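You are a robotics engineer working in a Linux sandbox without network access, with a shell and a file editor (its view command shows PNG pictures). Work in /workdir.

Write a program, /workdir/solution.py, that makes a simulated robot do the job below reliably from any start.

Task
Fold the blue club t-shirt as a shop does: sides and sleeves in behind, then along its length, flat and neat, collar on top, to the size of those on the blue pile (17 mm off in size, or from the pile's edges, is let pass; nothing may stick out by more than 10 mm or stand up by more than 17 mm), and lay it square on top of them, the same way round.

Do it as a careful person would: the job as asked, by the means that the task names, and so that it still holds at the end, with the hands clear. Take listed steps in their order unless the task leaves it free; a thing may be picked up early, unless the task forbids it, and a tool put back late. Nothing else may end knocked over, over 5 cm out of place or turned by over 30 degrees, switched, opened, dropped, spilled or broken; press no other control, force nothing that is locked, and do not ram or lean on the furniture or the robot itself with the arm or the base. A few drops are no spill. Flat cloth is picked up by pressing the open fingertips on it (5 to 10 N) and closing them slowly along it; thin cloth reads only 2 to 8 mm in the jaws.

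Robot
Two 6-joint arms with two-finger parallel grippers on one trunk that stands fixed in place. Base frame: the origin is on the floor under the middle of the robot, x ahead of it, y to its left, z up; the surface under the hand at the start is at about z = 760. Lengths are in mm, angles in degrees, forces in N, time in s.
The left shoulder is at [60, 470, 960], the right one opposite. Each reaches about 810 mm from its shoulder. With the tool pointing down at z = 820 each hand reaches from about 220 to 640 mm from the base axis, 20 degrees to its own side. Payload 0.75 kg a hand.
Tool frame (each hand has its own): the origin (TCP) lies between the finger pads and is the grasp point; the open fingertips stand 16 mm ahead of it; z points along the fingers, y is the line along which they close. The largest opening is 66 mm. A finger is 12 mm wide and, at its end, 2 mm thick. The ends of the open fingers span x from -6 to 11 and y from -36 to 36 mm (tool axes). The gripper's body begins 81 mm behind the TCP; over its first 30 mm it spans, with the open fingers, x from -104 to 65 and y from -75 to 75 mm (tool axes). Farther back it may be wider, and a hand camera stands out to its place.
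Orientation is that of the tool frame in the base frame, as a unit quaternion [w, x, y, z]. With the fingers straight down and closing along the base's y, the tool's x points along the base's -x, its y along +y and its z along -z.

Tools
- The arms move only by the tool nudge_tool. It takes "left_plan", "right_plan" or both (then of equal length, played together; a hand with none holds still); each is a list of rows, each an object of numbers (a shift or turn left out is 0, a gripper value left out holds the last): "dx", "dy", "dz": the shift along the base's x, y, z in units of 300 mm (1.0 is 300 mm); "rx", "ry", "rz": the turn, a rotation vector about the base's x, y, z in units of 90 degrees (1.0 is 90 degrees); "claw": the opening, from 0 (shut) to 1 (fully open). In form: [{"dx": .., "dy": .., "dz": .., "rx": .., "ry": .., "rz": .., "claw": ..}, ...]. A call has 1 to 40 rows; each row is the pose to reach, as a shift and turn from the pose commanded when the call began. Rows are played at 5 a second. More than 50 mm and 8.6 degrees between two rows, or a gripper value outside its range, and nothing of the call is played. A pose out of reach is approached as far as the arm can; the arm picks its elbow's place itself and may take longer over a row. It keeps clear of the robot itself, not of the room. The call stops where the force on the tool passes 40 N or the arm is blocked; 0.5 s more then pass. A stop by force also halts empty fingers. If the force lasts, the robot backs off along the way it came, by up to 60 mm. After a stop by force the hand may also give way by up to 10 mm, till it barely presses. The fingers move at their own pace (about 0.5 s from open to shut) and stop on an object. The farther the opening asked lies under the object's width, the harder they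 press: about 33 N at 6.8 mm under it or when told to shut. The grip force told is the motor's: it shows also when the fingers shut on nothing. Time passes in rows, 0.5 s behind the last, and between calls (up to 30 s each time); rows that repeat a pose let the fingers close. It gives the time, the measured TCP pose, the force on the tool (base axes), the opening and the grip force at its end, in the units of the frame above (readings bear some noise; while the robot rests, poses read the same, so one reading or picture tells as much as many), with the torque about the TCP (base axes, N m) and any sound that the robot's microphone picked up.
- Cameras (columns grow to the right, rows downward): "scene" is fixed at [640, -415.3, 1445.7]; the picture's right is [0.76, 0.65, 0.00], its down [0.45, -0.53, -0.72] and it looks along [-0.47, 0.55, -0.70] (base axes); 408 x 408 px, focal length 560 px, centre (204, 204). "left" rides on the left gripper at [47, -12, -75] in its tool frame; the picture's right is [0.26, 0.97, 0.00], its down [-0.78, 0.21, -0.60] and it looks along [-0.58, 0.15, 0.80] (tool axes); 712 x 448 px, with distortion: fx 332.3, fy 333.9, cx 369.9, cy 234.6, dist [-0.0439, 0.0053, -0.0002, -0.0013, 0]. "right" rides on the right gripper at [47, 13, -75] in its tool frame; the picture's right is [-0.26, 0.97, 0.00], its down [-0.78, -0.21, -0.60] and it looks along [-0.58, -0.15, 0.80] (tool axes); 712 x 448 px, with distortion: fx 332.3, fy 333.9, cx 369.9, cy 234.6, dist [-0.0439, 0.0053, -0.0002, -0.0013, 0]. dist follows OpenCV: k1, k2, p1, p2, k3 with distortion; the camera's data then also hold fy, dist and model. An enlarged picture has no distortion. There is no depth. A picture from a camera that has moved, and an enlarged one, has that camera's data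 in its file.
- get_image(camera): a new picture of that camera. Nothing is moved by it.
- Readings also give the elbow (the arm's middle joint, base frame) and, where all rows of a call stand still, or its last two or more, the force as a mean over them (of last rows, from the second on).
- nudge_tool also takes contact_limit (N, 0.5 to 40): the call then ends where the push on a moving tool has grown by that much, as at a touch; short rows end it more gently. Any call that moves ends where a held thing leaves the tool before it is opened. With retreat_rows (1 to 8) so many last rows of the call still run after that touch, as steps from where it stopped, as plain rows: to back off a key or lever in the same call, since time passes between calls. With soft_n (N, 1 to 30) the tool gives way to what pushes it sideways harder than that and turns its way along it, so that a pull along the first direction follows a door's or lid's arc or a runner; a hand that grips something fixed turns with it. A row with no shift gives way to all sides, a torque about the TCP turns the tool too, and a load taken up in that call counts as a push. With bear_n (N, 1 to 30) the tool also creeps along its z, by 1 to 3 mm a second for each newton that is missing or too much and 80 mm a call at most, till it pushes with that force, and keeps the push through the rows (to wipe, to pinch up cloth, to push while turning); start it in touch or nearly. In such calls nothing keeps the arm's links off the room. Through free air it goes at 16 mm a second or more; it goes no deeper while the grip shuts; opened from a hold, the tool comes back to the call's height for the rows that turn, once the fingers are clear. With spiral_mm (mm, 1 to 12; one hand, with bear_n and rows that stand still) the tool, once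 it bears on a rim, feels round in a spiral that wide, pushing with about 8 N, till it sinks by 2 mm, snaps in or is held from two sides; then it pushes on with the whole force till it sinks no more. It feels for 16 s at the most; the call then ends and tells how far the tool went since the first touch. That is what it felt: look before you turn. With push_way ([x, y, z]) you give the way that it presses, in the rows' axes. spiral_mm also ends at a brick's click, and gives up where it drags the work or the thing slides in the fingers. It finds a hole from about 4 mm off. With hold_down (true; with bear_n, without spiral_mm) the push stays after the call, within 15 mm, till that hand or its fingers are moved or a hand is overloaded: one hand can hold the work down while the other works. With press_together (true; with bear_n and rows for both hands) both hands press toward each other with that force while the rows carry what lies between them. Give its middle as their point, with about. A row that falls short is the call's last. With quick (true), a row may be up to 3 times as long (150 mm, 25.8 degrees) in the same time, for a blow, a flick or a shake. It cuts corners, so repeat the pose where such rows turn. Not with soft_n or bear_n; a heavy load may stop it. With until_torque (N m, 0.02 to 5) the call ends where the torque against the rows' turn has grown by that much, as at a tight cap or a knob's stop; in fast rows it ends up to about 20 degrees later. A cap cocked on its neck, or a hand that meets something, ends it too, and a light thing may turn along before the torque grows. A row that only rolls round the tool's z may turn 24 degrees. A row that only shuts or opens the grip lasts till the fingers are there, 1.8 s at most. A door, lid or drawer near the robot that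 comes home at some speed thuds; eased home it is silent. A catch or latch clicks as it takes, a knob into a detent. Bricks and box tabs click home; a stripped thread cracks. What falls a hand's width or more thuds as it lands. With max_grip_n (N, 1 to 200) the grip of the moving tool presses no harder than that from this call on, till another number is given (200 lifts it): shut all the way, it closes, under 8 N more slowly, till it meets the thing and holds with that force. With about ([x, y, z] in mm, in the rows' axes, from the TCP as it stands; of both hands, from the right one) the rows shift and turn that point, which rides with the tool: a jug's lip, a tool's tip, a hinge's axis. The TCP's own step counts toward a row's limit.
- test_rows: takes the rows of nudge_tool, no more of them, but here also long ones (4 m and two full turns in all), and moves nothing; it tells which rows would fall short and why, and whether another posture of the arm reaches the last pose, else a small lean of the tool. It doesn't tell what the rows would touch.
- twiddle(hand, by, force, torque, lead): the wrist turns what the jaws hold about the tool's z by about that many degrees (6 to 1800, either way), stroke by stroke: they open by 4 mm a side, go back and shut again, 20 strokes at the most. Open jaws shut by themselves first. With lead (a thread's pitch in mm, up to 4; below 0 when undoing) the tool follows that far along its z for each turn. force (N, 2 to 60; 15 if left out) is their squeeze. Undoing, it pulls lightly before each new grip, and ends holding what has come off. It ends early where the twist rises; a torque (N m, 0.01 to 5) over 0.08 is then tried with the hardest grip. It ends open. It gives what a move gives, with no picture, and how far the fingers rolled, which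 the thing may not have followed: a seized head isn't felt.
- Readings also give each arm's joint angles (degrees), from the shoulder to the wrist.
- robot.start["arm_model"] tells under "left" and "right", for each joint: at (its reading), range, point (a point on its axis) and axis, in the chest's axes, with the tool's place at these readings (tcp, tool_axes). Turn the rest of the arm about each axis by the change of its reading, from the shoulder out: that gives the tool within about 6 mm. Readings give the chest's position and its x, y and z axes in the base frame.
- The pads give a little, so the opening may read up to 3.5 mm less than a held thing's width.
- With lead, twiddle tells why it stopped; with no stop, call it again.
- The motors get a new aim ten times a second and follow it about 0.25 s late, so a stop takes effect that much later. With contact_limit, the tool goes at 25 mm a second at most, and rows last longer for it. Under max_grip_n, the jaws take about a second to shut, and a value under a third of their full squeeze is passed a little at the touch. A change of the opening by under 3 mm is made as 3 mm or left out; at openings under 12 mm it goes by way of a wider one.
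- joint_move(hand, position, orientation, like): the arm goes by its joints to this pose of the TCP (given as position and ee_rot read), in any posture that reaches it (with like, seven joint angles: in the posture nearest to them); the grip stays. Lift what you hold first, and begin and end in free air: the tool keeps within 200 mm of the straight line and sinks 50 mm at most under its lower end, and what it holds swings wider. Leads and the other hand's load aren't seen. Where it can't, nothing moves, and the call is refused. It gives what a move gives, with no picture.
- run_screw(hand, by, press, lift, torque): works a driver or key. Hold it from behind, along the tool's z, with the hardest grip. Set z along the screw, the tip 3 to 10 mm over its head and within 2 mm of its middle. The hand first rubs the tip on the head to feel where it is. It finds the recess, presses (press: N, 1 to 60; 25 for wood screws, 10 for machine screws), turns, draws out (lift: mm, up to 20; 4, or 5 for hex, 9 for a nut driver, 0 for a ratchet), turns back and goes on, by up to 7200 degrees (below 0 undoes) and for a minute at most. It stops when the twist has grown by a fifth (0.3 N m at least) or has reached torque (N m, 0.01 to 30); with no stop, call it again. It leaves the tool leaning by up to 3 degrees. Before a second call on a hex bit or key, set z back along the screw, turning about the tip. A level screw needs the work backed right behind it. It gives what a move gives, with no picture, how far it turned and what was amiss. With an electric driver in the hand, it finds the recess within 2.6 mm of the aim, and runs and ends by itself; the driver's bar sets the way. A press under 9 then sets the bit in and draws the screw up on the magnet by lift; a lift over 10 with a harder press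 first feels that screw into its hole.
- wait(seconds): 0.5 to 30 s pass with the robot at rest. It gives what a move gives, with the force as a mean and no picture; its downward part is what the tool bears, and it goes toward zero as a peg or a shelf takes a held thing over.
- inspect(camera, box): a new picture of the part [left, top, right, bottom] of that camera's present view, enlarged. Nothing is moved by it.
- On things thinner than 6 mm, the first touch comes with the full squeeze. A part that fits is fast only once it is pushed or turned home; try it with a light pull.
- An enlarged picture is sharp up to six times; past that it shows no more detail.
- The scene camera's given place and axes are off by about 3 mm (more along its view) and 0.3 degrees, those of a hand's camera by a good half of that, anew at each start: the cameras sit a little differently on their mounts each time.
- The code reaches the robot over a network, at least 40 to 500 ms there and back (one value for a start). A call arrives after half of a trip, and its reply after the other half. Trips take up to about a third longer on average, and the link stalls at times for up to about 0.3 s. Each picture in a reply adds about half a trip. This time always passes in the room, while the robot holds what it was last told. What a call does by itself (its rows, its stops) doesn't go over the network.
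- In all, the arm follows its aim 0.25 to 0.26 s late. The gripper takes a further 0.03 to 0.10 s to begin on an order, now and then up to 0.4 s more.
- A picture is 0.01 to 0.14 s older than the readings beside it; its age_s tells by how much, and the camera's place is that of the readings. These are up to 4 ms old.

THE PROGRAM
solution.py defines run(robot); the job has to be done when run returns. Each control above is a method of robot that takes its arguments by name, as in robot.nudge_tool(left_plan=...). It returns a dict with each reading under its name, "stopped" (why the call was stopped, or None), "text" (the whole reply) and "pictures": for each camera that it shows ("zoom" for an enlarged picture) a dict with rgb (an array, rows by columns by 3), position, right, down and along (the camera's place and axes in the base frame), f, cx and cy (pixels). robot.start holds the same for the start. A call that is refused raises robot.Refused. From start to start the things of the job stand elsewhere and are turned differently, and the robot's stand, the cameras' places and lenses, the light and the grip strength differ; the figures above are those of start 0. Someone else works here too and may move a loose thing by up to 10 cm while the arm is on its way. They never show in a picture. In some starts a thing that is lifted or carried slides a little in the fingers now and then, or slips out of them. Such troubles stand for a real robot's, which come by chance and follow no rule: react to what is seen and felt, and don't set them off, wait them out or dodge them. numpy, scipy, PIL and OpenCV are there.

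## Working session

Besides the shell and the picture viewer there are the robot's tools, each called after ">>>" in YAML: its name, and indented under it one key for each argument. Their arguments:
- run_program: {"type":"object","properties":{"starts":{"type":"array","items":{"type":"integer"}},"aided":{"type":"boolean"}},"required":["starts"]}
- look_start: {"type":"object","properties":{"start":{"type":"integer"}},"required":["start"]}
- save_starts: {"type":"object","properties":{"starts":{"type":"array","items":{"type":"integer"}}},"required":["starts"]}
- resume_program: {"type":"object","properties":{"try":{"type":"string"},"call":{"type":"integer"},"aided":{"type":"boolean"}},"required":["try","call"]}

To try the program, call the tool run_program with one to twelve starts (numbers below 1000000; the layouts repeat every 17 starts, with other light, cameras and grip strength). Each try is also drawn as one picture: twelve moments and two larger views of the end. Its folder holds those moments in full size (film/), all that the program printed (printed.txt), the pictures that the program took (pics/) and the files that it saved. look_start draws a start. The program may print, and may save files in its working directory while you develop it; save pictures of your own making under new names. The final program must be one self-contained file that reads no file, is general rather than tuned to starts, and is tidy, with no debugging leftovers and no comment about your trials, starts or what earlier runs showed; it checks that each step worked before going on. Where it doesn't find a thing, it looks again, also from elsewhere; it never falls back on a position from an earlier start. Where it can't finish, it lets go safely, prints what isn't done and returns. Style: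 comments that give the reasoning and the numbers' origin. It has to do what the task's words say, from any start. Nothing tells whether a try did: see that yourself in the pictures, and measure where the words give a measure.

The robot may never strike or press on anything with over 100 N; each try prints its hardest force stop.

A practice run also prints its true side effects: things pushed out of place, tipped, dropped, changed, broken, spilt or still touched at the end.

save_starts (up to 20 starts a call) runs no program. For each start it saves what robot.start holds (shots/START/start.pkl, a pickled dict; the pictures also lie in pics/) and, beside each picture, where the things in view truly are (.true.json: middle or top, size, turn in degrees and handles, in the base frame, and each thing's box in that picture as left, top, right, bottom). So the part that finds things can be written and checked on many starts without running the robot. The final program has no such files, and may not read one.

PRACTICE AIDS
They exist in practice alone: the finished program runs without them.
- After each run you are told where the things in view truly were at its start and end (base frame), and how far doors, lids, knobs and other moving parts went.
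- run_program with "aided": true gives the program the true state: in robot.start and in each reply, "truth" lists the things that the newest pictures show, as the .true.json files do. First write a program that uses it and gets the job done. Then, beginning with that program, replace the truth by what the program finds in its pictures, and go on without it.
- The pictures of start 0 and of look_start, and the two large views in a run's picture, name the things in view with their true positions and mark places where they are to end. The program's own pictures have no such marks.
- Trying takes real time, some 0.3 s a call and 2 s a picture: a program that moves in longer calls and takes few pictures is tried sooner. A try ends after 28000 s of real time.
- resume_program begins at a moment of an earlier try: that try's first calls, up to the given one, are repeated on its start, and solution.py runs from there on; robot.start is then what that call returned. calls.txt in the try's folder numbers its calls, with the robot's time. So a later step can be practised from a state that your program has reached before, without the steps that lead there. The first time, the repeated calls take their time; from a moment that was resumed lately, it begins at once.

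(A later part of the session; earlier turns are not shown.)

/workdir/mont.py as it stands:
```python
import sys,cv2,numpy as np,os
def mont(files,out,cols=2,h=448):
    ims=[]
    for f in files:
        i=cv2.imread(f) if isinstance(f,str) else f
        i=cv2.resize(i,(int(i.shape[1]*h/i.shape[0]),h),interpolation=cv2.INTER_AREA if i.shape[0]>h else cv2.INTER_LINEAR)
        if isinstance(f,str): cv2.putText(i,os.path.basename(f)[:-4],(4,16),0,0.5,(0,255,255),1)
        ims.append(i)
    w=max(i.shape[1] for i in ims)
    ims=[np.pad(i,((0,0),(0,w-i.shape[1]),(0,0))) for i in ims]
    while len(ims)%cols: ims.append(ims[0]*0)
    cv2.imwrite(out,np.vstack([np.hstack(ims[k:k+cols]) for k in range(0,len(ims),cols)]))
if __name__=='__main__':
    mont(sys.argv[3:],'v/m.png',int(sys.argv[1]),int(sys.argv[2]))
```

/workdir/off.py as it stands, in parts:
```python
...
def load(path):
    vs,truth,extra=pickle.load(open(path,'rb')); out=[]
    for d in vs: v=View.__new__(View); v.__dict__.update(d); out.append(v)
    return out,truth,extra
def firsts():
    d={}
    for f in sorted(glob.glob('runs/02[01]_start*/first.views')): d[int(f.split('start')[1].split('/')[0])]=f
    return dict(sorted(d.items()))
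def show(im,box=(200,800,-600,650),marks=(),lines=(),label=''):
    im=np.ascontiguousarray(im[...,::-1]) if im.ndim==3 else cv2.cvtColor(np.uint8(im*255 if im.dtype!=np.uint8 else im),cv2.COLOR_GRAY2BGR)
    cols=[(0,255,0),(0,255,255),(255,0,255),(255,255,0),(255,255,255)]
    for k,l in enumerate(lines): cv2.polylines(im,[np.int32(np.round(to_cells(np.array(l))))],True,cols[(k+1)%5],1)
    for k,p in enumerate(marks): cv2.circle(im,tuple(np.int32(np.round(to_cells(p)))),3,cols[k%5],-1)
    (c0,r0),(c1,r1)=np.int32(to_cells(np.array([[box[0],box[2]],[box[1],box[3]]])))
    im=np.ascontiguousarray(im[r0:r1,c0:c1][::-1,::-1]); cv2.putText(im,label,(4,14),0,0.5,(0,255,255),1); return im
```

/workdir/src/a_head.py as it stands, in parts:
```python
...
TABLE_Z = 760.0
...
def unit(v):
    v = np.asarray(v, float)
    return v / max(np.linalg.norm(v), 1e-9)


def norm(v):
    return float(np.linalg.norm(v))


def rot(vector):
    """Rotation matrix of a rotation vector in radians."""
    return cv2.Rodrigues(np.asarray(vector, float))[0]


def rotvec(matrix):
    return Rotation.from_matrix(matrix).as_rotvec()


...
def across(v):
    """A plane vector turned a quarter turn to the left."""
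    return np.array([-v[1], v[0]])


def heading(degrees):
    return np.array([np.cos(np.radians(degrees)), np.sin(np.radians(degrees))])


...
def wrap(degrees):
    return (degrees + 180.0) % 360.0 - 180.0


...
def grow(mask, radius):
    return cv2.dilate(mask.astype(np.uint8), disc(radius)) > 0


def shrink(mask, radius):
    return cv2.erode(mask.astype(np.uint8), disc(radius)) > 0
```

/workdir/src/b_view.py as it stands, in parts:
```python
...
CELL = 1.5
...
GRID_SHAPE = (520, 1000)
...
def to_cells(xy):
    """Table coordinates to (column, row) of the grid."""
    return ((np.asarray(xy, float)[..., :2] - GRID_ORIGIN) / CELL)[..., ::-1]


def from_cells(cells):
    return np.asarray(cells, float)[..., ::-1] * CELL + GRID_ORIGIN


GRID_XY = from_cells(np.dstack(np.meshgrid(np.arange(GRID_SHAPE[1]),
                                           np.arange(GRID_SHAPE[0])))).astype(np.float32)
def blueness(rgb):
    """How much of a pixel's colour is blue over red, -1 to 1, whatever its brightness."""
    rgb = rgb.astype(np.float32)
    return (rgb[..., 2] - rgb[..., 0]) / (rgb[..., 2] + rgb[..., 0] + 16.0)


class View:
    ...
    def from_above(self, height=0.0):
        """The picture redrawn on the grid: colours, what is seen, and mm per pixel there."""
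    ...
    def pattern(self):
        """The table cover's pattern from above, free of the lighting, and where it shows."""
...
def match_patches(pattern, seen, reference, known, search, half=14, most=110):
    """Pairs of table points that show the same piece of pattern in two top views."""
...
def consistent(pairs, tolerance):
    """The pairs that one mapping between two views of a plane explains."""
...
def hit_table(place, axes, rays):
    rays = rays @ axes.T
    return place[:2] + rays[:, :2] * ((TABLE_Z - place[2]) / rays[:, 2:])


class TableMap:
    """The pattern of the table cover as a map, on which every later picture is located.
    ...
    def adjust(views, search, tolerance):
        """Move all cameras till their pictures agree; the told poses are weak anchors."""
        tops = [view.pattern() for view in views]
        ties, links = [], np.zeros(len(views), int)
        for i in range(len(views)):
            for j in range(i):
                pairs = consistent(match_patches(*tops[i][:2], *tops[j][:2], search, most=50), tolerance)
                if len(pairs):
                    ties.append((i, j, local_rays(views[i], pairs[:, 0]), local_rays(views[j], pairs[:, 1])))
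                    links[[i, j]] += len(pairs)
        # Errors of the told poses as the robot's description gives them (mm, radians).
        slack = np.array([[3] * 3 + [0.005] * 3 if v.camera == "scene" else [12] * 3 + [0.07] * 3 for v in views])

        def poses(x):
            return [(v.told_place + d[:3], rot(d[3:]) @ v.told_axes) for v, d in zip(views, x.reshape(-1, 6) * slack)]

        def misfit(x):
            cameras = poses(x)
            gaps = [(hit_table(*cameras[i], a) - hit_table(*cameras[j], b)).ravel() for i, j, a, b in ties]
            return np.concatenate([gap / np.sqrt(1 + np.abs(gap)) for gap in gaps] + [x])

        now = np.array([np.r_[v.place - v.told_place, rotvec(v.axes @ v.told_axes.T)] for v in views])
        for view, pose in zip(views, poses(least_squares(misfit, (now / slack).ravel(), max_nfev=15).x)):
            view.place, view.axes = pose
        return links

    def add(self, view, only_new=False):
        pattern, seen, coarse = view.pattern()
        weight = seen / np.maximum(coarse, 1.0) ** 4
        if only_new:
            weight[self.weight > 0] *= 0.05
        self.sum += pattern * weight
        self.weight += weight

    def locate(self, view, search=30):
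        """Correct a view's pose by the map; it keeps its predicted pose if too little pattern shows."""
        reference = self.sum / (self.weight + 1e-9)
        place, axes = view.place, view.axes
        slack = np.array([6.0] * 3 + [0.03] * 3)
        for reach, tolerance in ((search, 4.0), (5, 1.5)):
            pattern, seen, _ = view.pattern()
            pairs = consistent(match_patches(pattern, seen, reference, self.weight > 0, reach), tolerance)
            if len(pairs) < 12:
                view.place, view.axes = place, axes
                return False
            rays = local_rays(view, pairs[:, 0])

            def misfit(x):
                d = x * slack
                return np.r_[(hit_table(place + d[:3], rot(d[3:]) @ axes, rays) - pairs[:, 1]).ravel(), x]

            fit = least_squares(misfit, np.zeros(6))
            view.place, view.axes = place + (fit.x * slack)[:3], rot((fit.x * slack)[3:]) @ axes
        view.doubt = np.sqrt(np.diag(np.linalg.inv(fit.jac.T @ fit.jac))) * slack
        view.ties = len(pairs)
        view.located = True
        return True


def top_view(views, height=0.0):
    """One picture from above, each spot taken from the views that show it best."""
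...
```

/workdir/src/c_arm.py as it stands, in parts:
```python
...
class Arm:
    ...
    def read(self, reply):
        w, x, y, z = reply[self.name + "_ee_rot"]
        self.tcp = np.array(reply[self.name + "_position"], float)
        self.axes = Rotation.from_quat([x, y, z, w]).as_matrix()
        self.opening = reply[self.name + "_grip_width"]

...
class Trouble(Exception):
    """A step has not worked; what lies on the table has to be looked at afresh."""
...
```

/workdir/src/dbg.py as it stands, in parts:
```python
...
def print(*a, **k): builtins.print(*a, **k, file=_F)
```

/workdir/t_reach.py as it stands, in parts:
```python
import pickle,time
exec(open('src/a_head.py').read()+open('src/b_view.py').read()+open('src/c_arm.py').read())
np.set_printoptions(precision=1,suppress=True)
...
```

View /workdir/v/m.png

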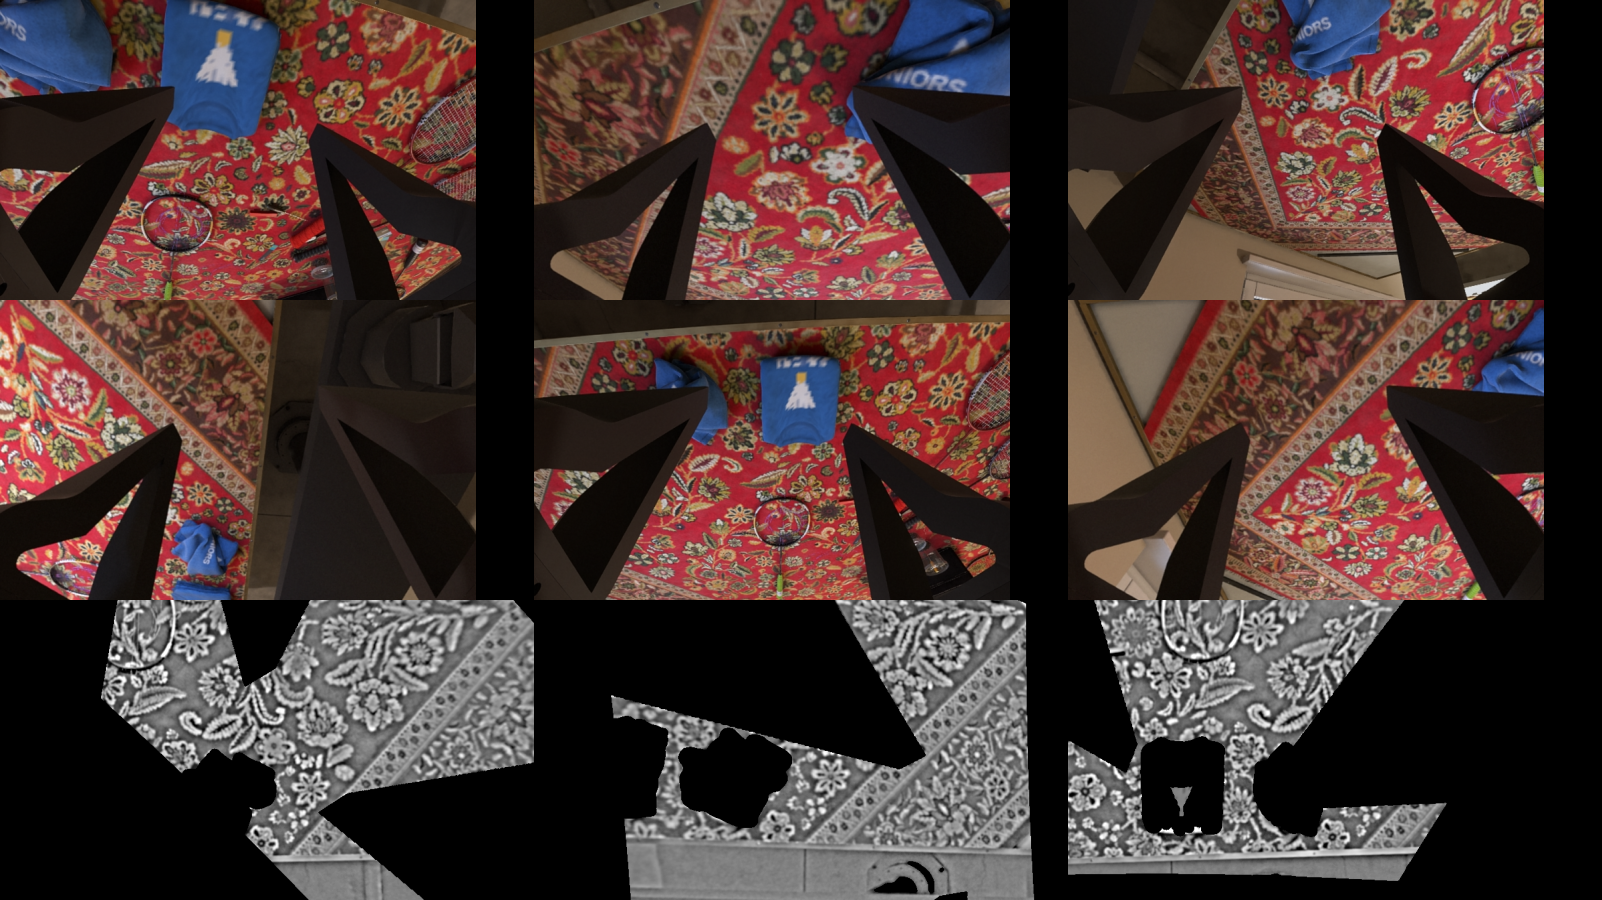

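```bash
cd /workdir && cat > t1.py <<'E'
exec(open('off.py').read())
vs,tr,ex=load('runs/020_start3/first.views')
for v in vs: v.place,v.axes=v.told_place.copy(),v.told_axes.copy()
for search,tol in ((40, 5.0), (10, 2.5), (4, 1.5)):
    tops=[v.pattern() for v in vs]
    for i in range(len(vs)):
        for j in range(i):
            p=match_patches(*tops[i][:2],*tops[j][:2],search,most=50); q=consistent(p,tol)
            if len(p): print(search,i,j,len(p),len(q),(q[:,1]-q[:,0]).mean(0) if len(q) else '',(q[:,1]-q[:,0]).std(0) if len(q) else '')
    TableMap.adjust(vs,search,tol)
    print([(np.r_[v.place-v.told_place,np.degrees(rotvec(v.axes@v.told_axes.T))]).round(1).tolist() for v in vs])
E
python3 t1.py
```

```text
40 1 0 20 20 [-13.8  22.2] [0.9 1.3]
40 2 0 52 51 [ 1.2 -6.7] [3.1 2.4]
40 3 0 46 42 [ 7.9 22.6] [1.3 4.6]
40 3 1 49 48 [46.6  9.5] [5.5 3.5]
40 3 2 47 47 [-1.2 12.1] [15.3 10.2]
40 4 0 51 48 [-23.  -18.6] [4.1 5.8]
40 4 2 48 47 [-30.1  -1.4] [8.9 6.7]
40 4 3 48 47 [-13.2 -31.4] [13.7 11.7]
40 5 0 40 38 [-2.  27.1] [5.6 6.6]
40 5 1 52 52 [19.7  5.4] [5.5 3.9]
40 5 2 52 50 [-4.3 17.2] [ 8.8 19.9]
40 5 3 50 50 [-19.8   1.7] [3. 5.]
40 5 4 48 27 [22.1 52.8] [9.8 2.5]
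40 6 0 57 57 [-12.7 -14.6] [1.9 2. ]
40 6 2 58 58 [-22.2  -0.9] [7.3 6.9]
40 6 3 54 50 [ -3.3 -22.4] [14.1 13.5]
40 6 4 49 48 [12.2  0.1] [2.2 1.6]
40 6 5 53 51 [ -2.6 -40.9] [ 5.2 17.4]
[[0.1, 0.2, -1.2, -0.1, -0.2, -0.0], [-2.2, -1.7, -1.8, 3.4, -0.1, -2.8], [-0.9, -2.0, -6.2, -1.6, -0.8, 2.3], [0.8, -3.4, -2.2, 2.5, -1.9, -1.4], [0.4, 4.8, -4.7, -1.3, 0.7, 1.8], [0.1, -2.5, -2.2, 2.7, -1.0, -1.6], [-0.2, 1.5, -6.5, -1.3, -0.0, 2.0]]
10 1 0 32 32 [-0.  0.] [0.1 0.1]
10 2 0 58 58 [ 0. -0.] [0.2 0.2]
10 3 0 44 41 [-0.   0.1] [0.3 0.2]
10 3 1 51 50 [ 0.1 -0.3] [0.6 0.9]
10 3 2 50 50 [ 0. -0.] [0.1 0.2]
10 4 0 49 48 [-0.1 -0. ] [0.4 0.2]
10 4 2 46 46 [-0.  -0.1] [0.2 0.1]
10 4 3 55 52 [ 0. -0.] [0.2 0.2]
10 5 0 46 45 [0.1 0.1] [0.4 0.4]
10 5 1 56 56 [ 0.1 -0.1] [0.3 0.3]
10 5 2 55 55 [-0.   0.1] [0.2 0.2]
10 5 3 48 48 [-0.   0.1] [0.2 0.4]
10 5 4 43 36 [-0.   0.3] [0.6 0.7]
10 6 0 51 51 [-0.  0.] [0.2 0.2]
10 6 2 47 47 [-0.  -0.1] [0.2 0.1]
10 6 3 50 50 [ 0. -0.] [0.2 0.2]
10 6 4 55 55 [-0.  -0.1] [0.2 0.2]
10 6 5 54 54 [ 0.3 -0.1] [0.2 0.2]
[[0.3, 0.5, -0.3, -0.2, -0.2, -0.0], [-2.2, -2.0, -0.8, 3.5, -0.1, -2.8], [-1.3, -2.8, -5.9, -1.6, -0.8, 2.3], [0.4, -3.9, -1.7, 2.5, -2.0, -1.5], [-0.7, 3.2, -4.1, -1.3, 0.6, 1.8], [-0.2, -2.7, -1.2, 2.7, -0.9, -1.6], [-0.9, 0.3, -5.7, -1.3, -0.0, 2.0]]
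4 1 0 31 31 [-0.  0.] [0.1 0.1]
4 2 0 57 57 [ 0. -0.] [0.2 0.1]
4 2 1 1 0  
4 3 0 45 45 [-0.1 -0. ] [0.4 0.3]
4 3 1 52 43 [-0. -0.] [0.4 0.5]
4 3 2 50 50 [0. 0.] [0.1 0.1]
4 4 0 48 48 [-0.   0.1] [0.3 0.2]
4 4 2 51 51 [0.1 0. ] [0.1 0.1]
4 4 3 54 52 [-0. -0.] [0.1 0.2]
4 5 0 46 44 [ 0.1 -0.1] [0.4 0.4]
4 5 1 53 52 [ 0. -0.] [0.3 0.3]
4 5 2 47 46 [ 0. -0.] [0.2 0.1]
4 5 3 47 44 [ 0.  -0.1] [0.2 0.2]
4 5 4 42 32 [0.  0.1] [0.4 0.6]
4 6 0 51 51 [-0. -0.] [0.2 0.1]
4 6 2 48 48 [ 0. -0.] [0.1 0.1]
4 6 3 47 47 [-0.  0.] [0.2 0.2]
4 6 4 53 53 [-0.  0.] [0.1 0.2]
4 6 5 55 55 [0.1 0. ] [0.1 0.2]
[[0.3, 0.6, -0.2, -0.2, -0.2, -0.0], [-2.2, -2.3, -0.7, 3.5, -0.1, -2.8], [-1.4, -3.0, -5.8, -1.6, -0.8, 2.3], [0.3, -3.9, -1.4, 2.5, -2.0, -1.5], [-0.8, 3.0, -4.1, -1.3, 0.6, 1.8], [-0.1, -2.7, -1.1, 2.7, -0.9, -1.7], [-0.9, 0.1, -5.6, -1.3, -0.0, 2.0]]
```

```bash
cd /workdir && python3 - <<'E'
s=open('src/b_view.py').read()
a=s.index('        def poses(x):'); b=s.index('        return links')
s=s[:a]+'''        now = np.array([np.r_[v.place - v.told_place, rotvec(v.axes @ v.told_axes.T)] for v in views])

        def poses(x):
            moves = now + x.reshape(-1, 6) * slack
            return [(v.told_place + d[:3], rot(d[3:]) @ v.told_axes) for v, d in zip(views, moves)]

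        def misfit(x):
            cameras = poses(x)
            gaps = [(hit_table(*cameras[i], a) - hit_table(*cameras[j], b)).ravel() for i, j, a, b in ties]
            return np.concatenate([gap / np.sqrt(1 + np.abs(gap)) for gap in gaps] + [x + (now / slack).ravel()])

        for view, pose in zip(views, poses(least_squares(misfit, np.zeros(now.size), max_nfev=15).x)):
            view.place, view.axes = pose
'''+s[b:]
s=s.replace('else [12] * 3 + [0.07] * 3','else [7] * 3 + [0.07] * 3')
s=s.replace('''        view.doubt = np.sqrt(np.diag(np.linalg.inv(fit.jac.T @ fit.jac))) * slack
        view.ties = len(pairs)
''','')
open('src/b_view.py','w').write(s)
E
cat > src/d_sight.py <<'E'

# ---------------------------------------------------------------- what lies on the table

BLUE = 0.15   # the shirts' blueness is over 0.3 even in shade; that of the cover and the print is under 0.05

# Shapes are in mm: (toward the collar, to the left of that). The pile's were measured on its top shirt.
PILE_TOP = 42.0
PILE_LENGTH, PILE_WIDTH = 222.0, 180.0


def mirrored(half):
    """A whole outline from its left half."""
    half = np.array(half, float)
    return np.vstack([half, half[::-1] * (1, -1)])


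PILE_OUTLINE = mirrored([(-110, 70), (-102, 83), (-75, 87), (80, 90), (90, 84), (99, 61), (108, 50), (98, 20)])
PILE_PRINT = mirrored([(-80, 12), (-55, 12), (2, 36)])


def cells_in(polygon):
    mask = np.zeros(GRID_SHAPE, np.uint8)
    cv2.fillPoly(mask, [np.int32(np.round(to_cells(polygon) * 8))], 1, shift=3)
    return mask > 0


def sample(image, xy):
    """Values of a top view at table points."""
    cells = to_cells(xy)
    return ndimage.map_coordinates(image.astype(np.float32), [cells[..., 1], cells[..., 0]], order=1, mode="nearest")


def depth_in(mask):
    """Distance from the mask's rim in mm, positive inside."""
    inside, outside = (cv2.distanceTransform(m.astype(np.uint8), cv2.DIST_L2, 5) for m in (mask, ~mask))
    return np.where(mask, inside - 0.5, 0.5 - outside) * CELL


def largest_part(mask):
    count, labels, stats, _ = cv2.connectedComponentsWithStats(mask.astype(np.uint8))
    return labels == 1 + np.argmax(stats[1:, cv2.CC_STAT_AREA]) if count > 1 else mask


def along_rim(polygon, spacing=6.0):
    """Evenly spaced points on a polygon."""
    pieces = zip(polygon, np.roll(polygon, -1, 0))
    return np.vstack([np.linspace(a, b, max(1, int(norm(b - a) / spacing)), endpoint=False) for a, b in pieces])


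class Frame:
    """A place on the table with a heading in degrees."""

    def __init__(self, origin, angle):
        self.origin, self.angle = np.array(origin, float), float(angle)
        self.axes = np.array([heading(angle), across(heading(angle))])

    def __call__(self, points):
        return self.origin + np.asarray(points, float) @ self.axes

    def local(self, xy):
        return (np.asarray(xy, float)[..., :2] - self.origin) @ self.axes.T


def search_shape(evidence, polygon, angles, holes=(), rim=18.0):
    """The frame in which a polygon covers most of the evidence (-1 to 1) and has least of it around."""
    coarse = 4
    small = cv2.resize(evidence.astype(np.float32), None, fx=1 / coarse, fy=1 / coarse, interpolation=cv2.INTER_AREA)
    size = CELL * coarse
    half = int((np.linalg.norm(polygon, axis=1).max() + rim) / size) + 2
    best = (-np.inf, None)
    for angle in angles:
        kernel = np.zeros((2 * half + 1,) * 2, np.uint8)
        outlines = [np.int32(np.round((Frame((0, 0), angle)(p)[:, ::-1] / size + half - 0.01) * 8)) for p in [polygon, *holes]]
        cv2.fillPoly(kernel, outlines, 1, shift=3)
        weights = 2.0 * kernel - grow(kernel, int(rim / size))
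        _, score, _, cell = cv2.minMaxLoc(cv2.filter2D(small, -1, np.float32(weights), borderType=cv2.BORDER_CONSTANT))
        if score / np.abs(weights).sum() > best[0]:
            best = (score / np.abs(weights).sum(), Frame(from_cells((np.array(cell) + 0.5) * coarse - 0.5), angle))
    return best


def snap(frame, points, mask, seen, scale=3.0):
    """Move a frame till its points lie on the mask's rim; points far from the rim count little."""
    depth, known = depth_in(mask), shrink(seen, 3)

    def moved(x):
        return Frame(frame.origin + x[:2] * 10, frame.angle + x[2] * 3)

    points = points[sample(known, frame(points)) > 0.5]
    if len(points) < 10:
        return frame
    return moved(least_squares(lambda x: sample(depth, moved(x)(points)), np.zeros(3), loss="cauchy",
                               f_scale=scale, diff_step=None, x_scale=1.0, jac="3-point").x)


def table_edge(views):
    """The x at which the red cover begins; the table's edge runs along y."""
    colours, seen = top_view(views)
    colours = colours.astype(np.float32) + 5
    red = (colours[..., 0] > 2 * colours[..., 1]) & (colours[..., 0] > 1.6 * colours[..., 2])
    middle = np.abs(GRID_XY[0, :, 1] - 150) < 350
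    share = red[:, middle].sum(1) / np.maximum(seen[:, middle].sum(1), 50)
    covered = np.flatnonzero(ndimage.minimum_filter1d(share, 15, origin=-7) > 0.04)
    if not len(covered):
        raise Trouble("the table's edge is not in view")
    return float(GRID_XY[covered[0], 0, 0])


def blue_in(views, height):
    """Where the views show blue at this height, and where they show anything."""
    colours, seen = top_view(views, height)
    return (blueness(cv2.GaussianBlur(colours, (0, 0), 0.8)) > BLUE) & seen, seen


def find_pile(views):
    """The frame of the pile's top shirt, by its outline and its print; None if it is not in view."""
    blue, seen = blue_in(views, PILE_TOP - 5)
    score, frame = search_shape(2.0 * blue - seen, PILE_OUTLINE, range(0, 360, 5), [PILE_PRINT])
    if score < 0.62:
        return None
    solid = ndimage.binary_fill_holes(shrink(grow(blue, 5), 5))
    return snap(frame, along_rim(PILE_OUTLINE), solid, seen)


class Sight:
    """The loose shirt from above: its outline, and its print."""

    def __init__(self, views, pile, height=6.0):
        self.views = views
        votes = np.zeros(GRID_SHAPE, np.float32)
        self.seen = np.zeros(GRID_SHAPE, bool)
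        for view in views:
            colours, seen, coarse = view.from_above(height)
            if pile is not None:
                seen &= ~self.behind(pile, view, height)
            blue = blueness(cv2.GaussianBlur(colours, (0, 0), 0.8)) > BLUE
            # A raised fold hides cover from one side only, so cover that is seen outweighs blue.
            votes += seen * np.where(blue, 1.0, -4.0) / np.maximum(coarse, 0.7) ** 3
            self.seen |= seen
        self.blue = grow(shrink(votes > 0, 1), 1)
        # The print is white: gaps of its size within the blue are cloth too.
        self.cloth = ndimage.binary_fill_holes(largest_part(shrink(grow(self.blue, 4), 4)))
        self.area = self.cloth.sum() * CELL ** 2
        self.points = GRID_XY[self.cloth].astype(float)
        self.depth = depth_in(self.cloth)

    @staticmethod
    def behind(pile, view, height):
        """The cells that the pile hides from a camera; its lower shirt may stand out by 15 mm."""
        corners = pile(mirrored([(-PILE_LENGTH / 2 - 12, PILE_WIDTH / 2 + 15), (PILE_LENGTH / 2 + 15, PILE_WIDTH / 2 + 15)]))
        above = view.place[2] - TABLE_Z
        shadow = view.place[:2] + (corners - view.place[:2]) * (above - height) / (above - PILE_TOP)
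        return cells_in(cv2.convexHull(np.float32(np.vstack([corners, shadow])))[:, 0])

    def tip(self, way, inset=15.0):
        """The spot just inside the cloth's farthest end in this direction, and the way that end points."""
        inner = self.points[sample(self.depth, self.points) > 4]
        end = inner[np.argmax(inner @ way)]
        near = self.points[np.linalg.norm(self.points - end, axis=1) < 40]
        out = unit(end - near.mean(0))
        return end - out * (inset - 5), out

    def ends(self):
        """The two tips that lie farthest apart, the left one first."""
        hull = cv2.convexHull(np.float32(self.points))[:, 0].astype(float)
        gaps = hull[:, None] - hull
        way = unit(gaps[np.unravel_index(np.argmax(np.linalg.norm(gaps, axis=2)), gaps.shape[:2])])
        way = way * np.sign(way[1] or 1)
        return self.tip(way), self.tip(-way)

    def agrees(self, view, pile, spot):
        """Whether a closer picture still shows the cloth round this spot where it was."""
        close = Sight([view], pile)
        zone = close.seen & self.seen & (np.linalg.norm(GRID_XY - spot[:2].astype(np.float32), axis=2) < 90)
        wrong = zone & ((close.blue & (self.depth < -14)) | (~close.blue & shrink(self.blue, 8)))
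        return wrong.sum() < 0.12 * zone.sum() + 30
E
cat > t1.py <<'E'
exec(open('off.py').read())
ims=[]
for s,f in firsts().items():
    vs,tr,ex=load(f)
    if not vs[0].located: TableMap(vs)
    t=time.time(); e=table_edge(vs[1:]); P=find_pile(vs[1:]); t1=time.time(); S=Sight(vs[3:],P); t2=time.time()
    T=sorted([t for t in ex['start']+tr if t['name'].startswith('folded')],key=lambda t:-t['centre'][2])[0]
    print(s,round(e),P.origin-T['centre'][:2],round(wrap(P.angle-T['yaw']-90),1),round(S.area),round(t1-t,1),round(t2-t1,1))
    im,_=top_view(vs[3:],6); im[S.cloth&~shrink(S.cloth,1)]=255
    ims.append(show(im,(220,720,-300,600),lines=[P(PILE_OUTLINE)],marks=[p for p,_ in S.ends()],label=str(s)))
mont(ims[::2],'v/m.png',3,280)
E
python3 t1.py
```

```text
0 294 [-4.4 -1.1] -1.1 30449 2.7 0.4
1 189 [-3.9 -2.6] 0.9 28109 2.5 0.4
2 243 [-4.6 -1.7] 1.1 28820 2.5 0.4
3 290 [-6.2 -2.5] -0.1 28904 3.7 0.6
4 244 [ 0.8 -1.3] -0.6 28325 2.8 0.4
5 243 [-3. -1.] 0.3 28503 2.8 0.4
6 243 [-2.9 -2.4] 0.9 26174 2.7 0.4
7 243 [-2.7  2.3] -1.1 13718 2.4 0.4
8 244 [-3.5  0.6] -0.5 23058 3.4 1.2
9 292 [-3.3 -1.1] 0.9 28181 2.3 0.3
10 296 [-3.1  2.2] -0.8 25767 2.5 0.3
11 242 [-4.6 -0.8] 1.3 27353 2.3 0.3
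12 294 [-5.7  1.8] 1.2 26946 2.4 0.3
13 342 [-6.8 -2.8] -0.2 28449 2.2 0.3
14 292 [-6.9 -0.9] -0.2 28422 3.1 0.5
15 342 [-7.2  1.7] -1.2 27655 2.3 0.3
16 291 [-7.7  0.7] -0.2 27405 2.2 0.3
```

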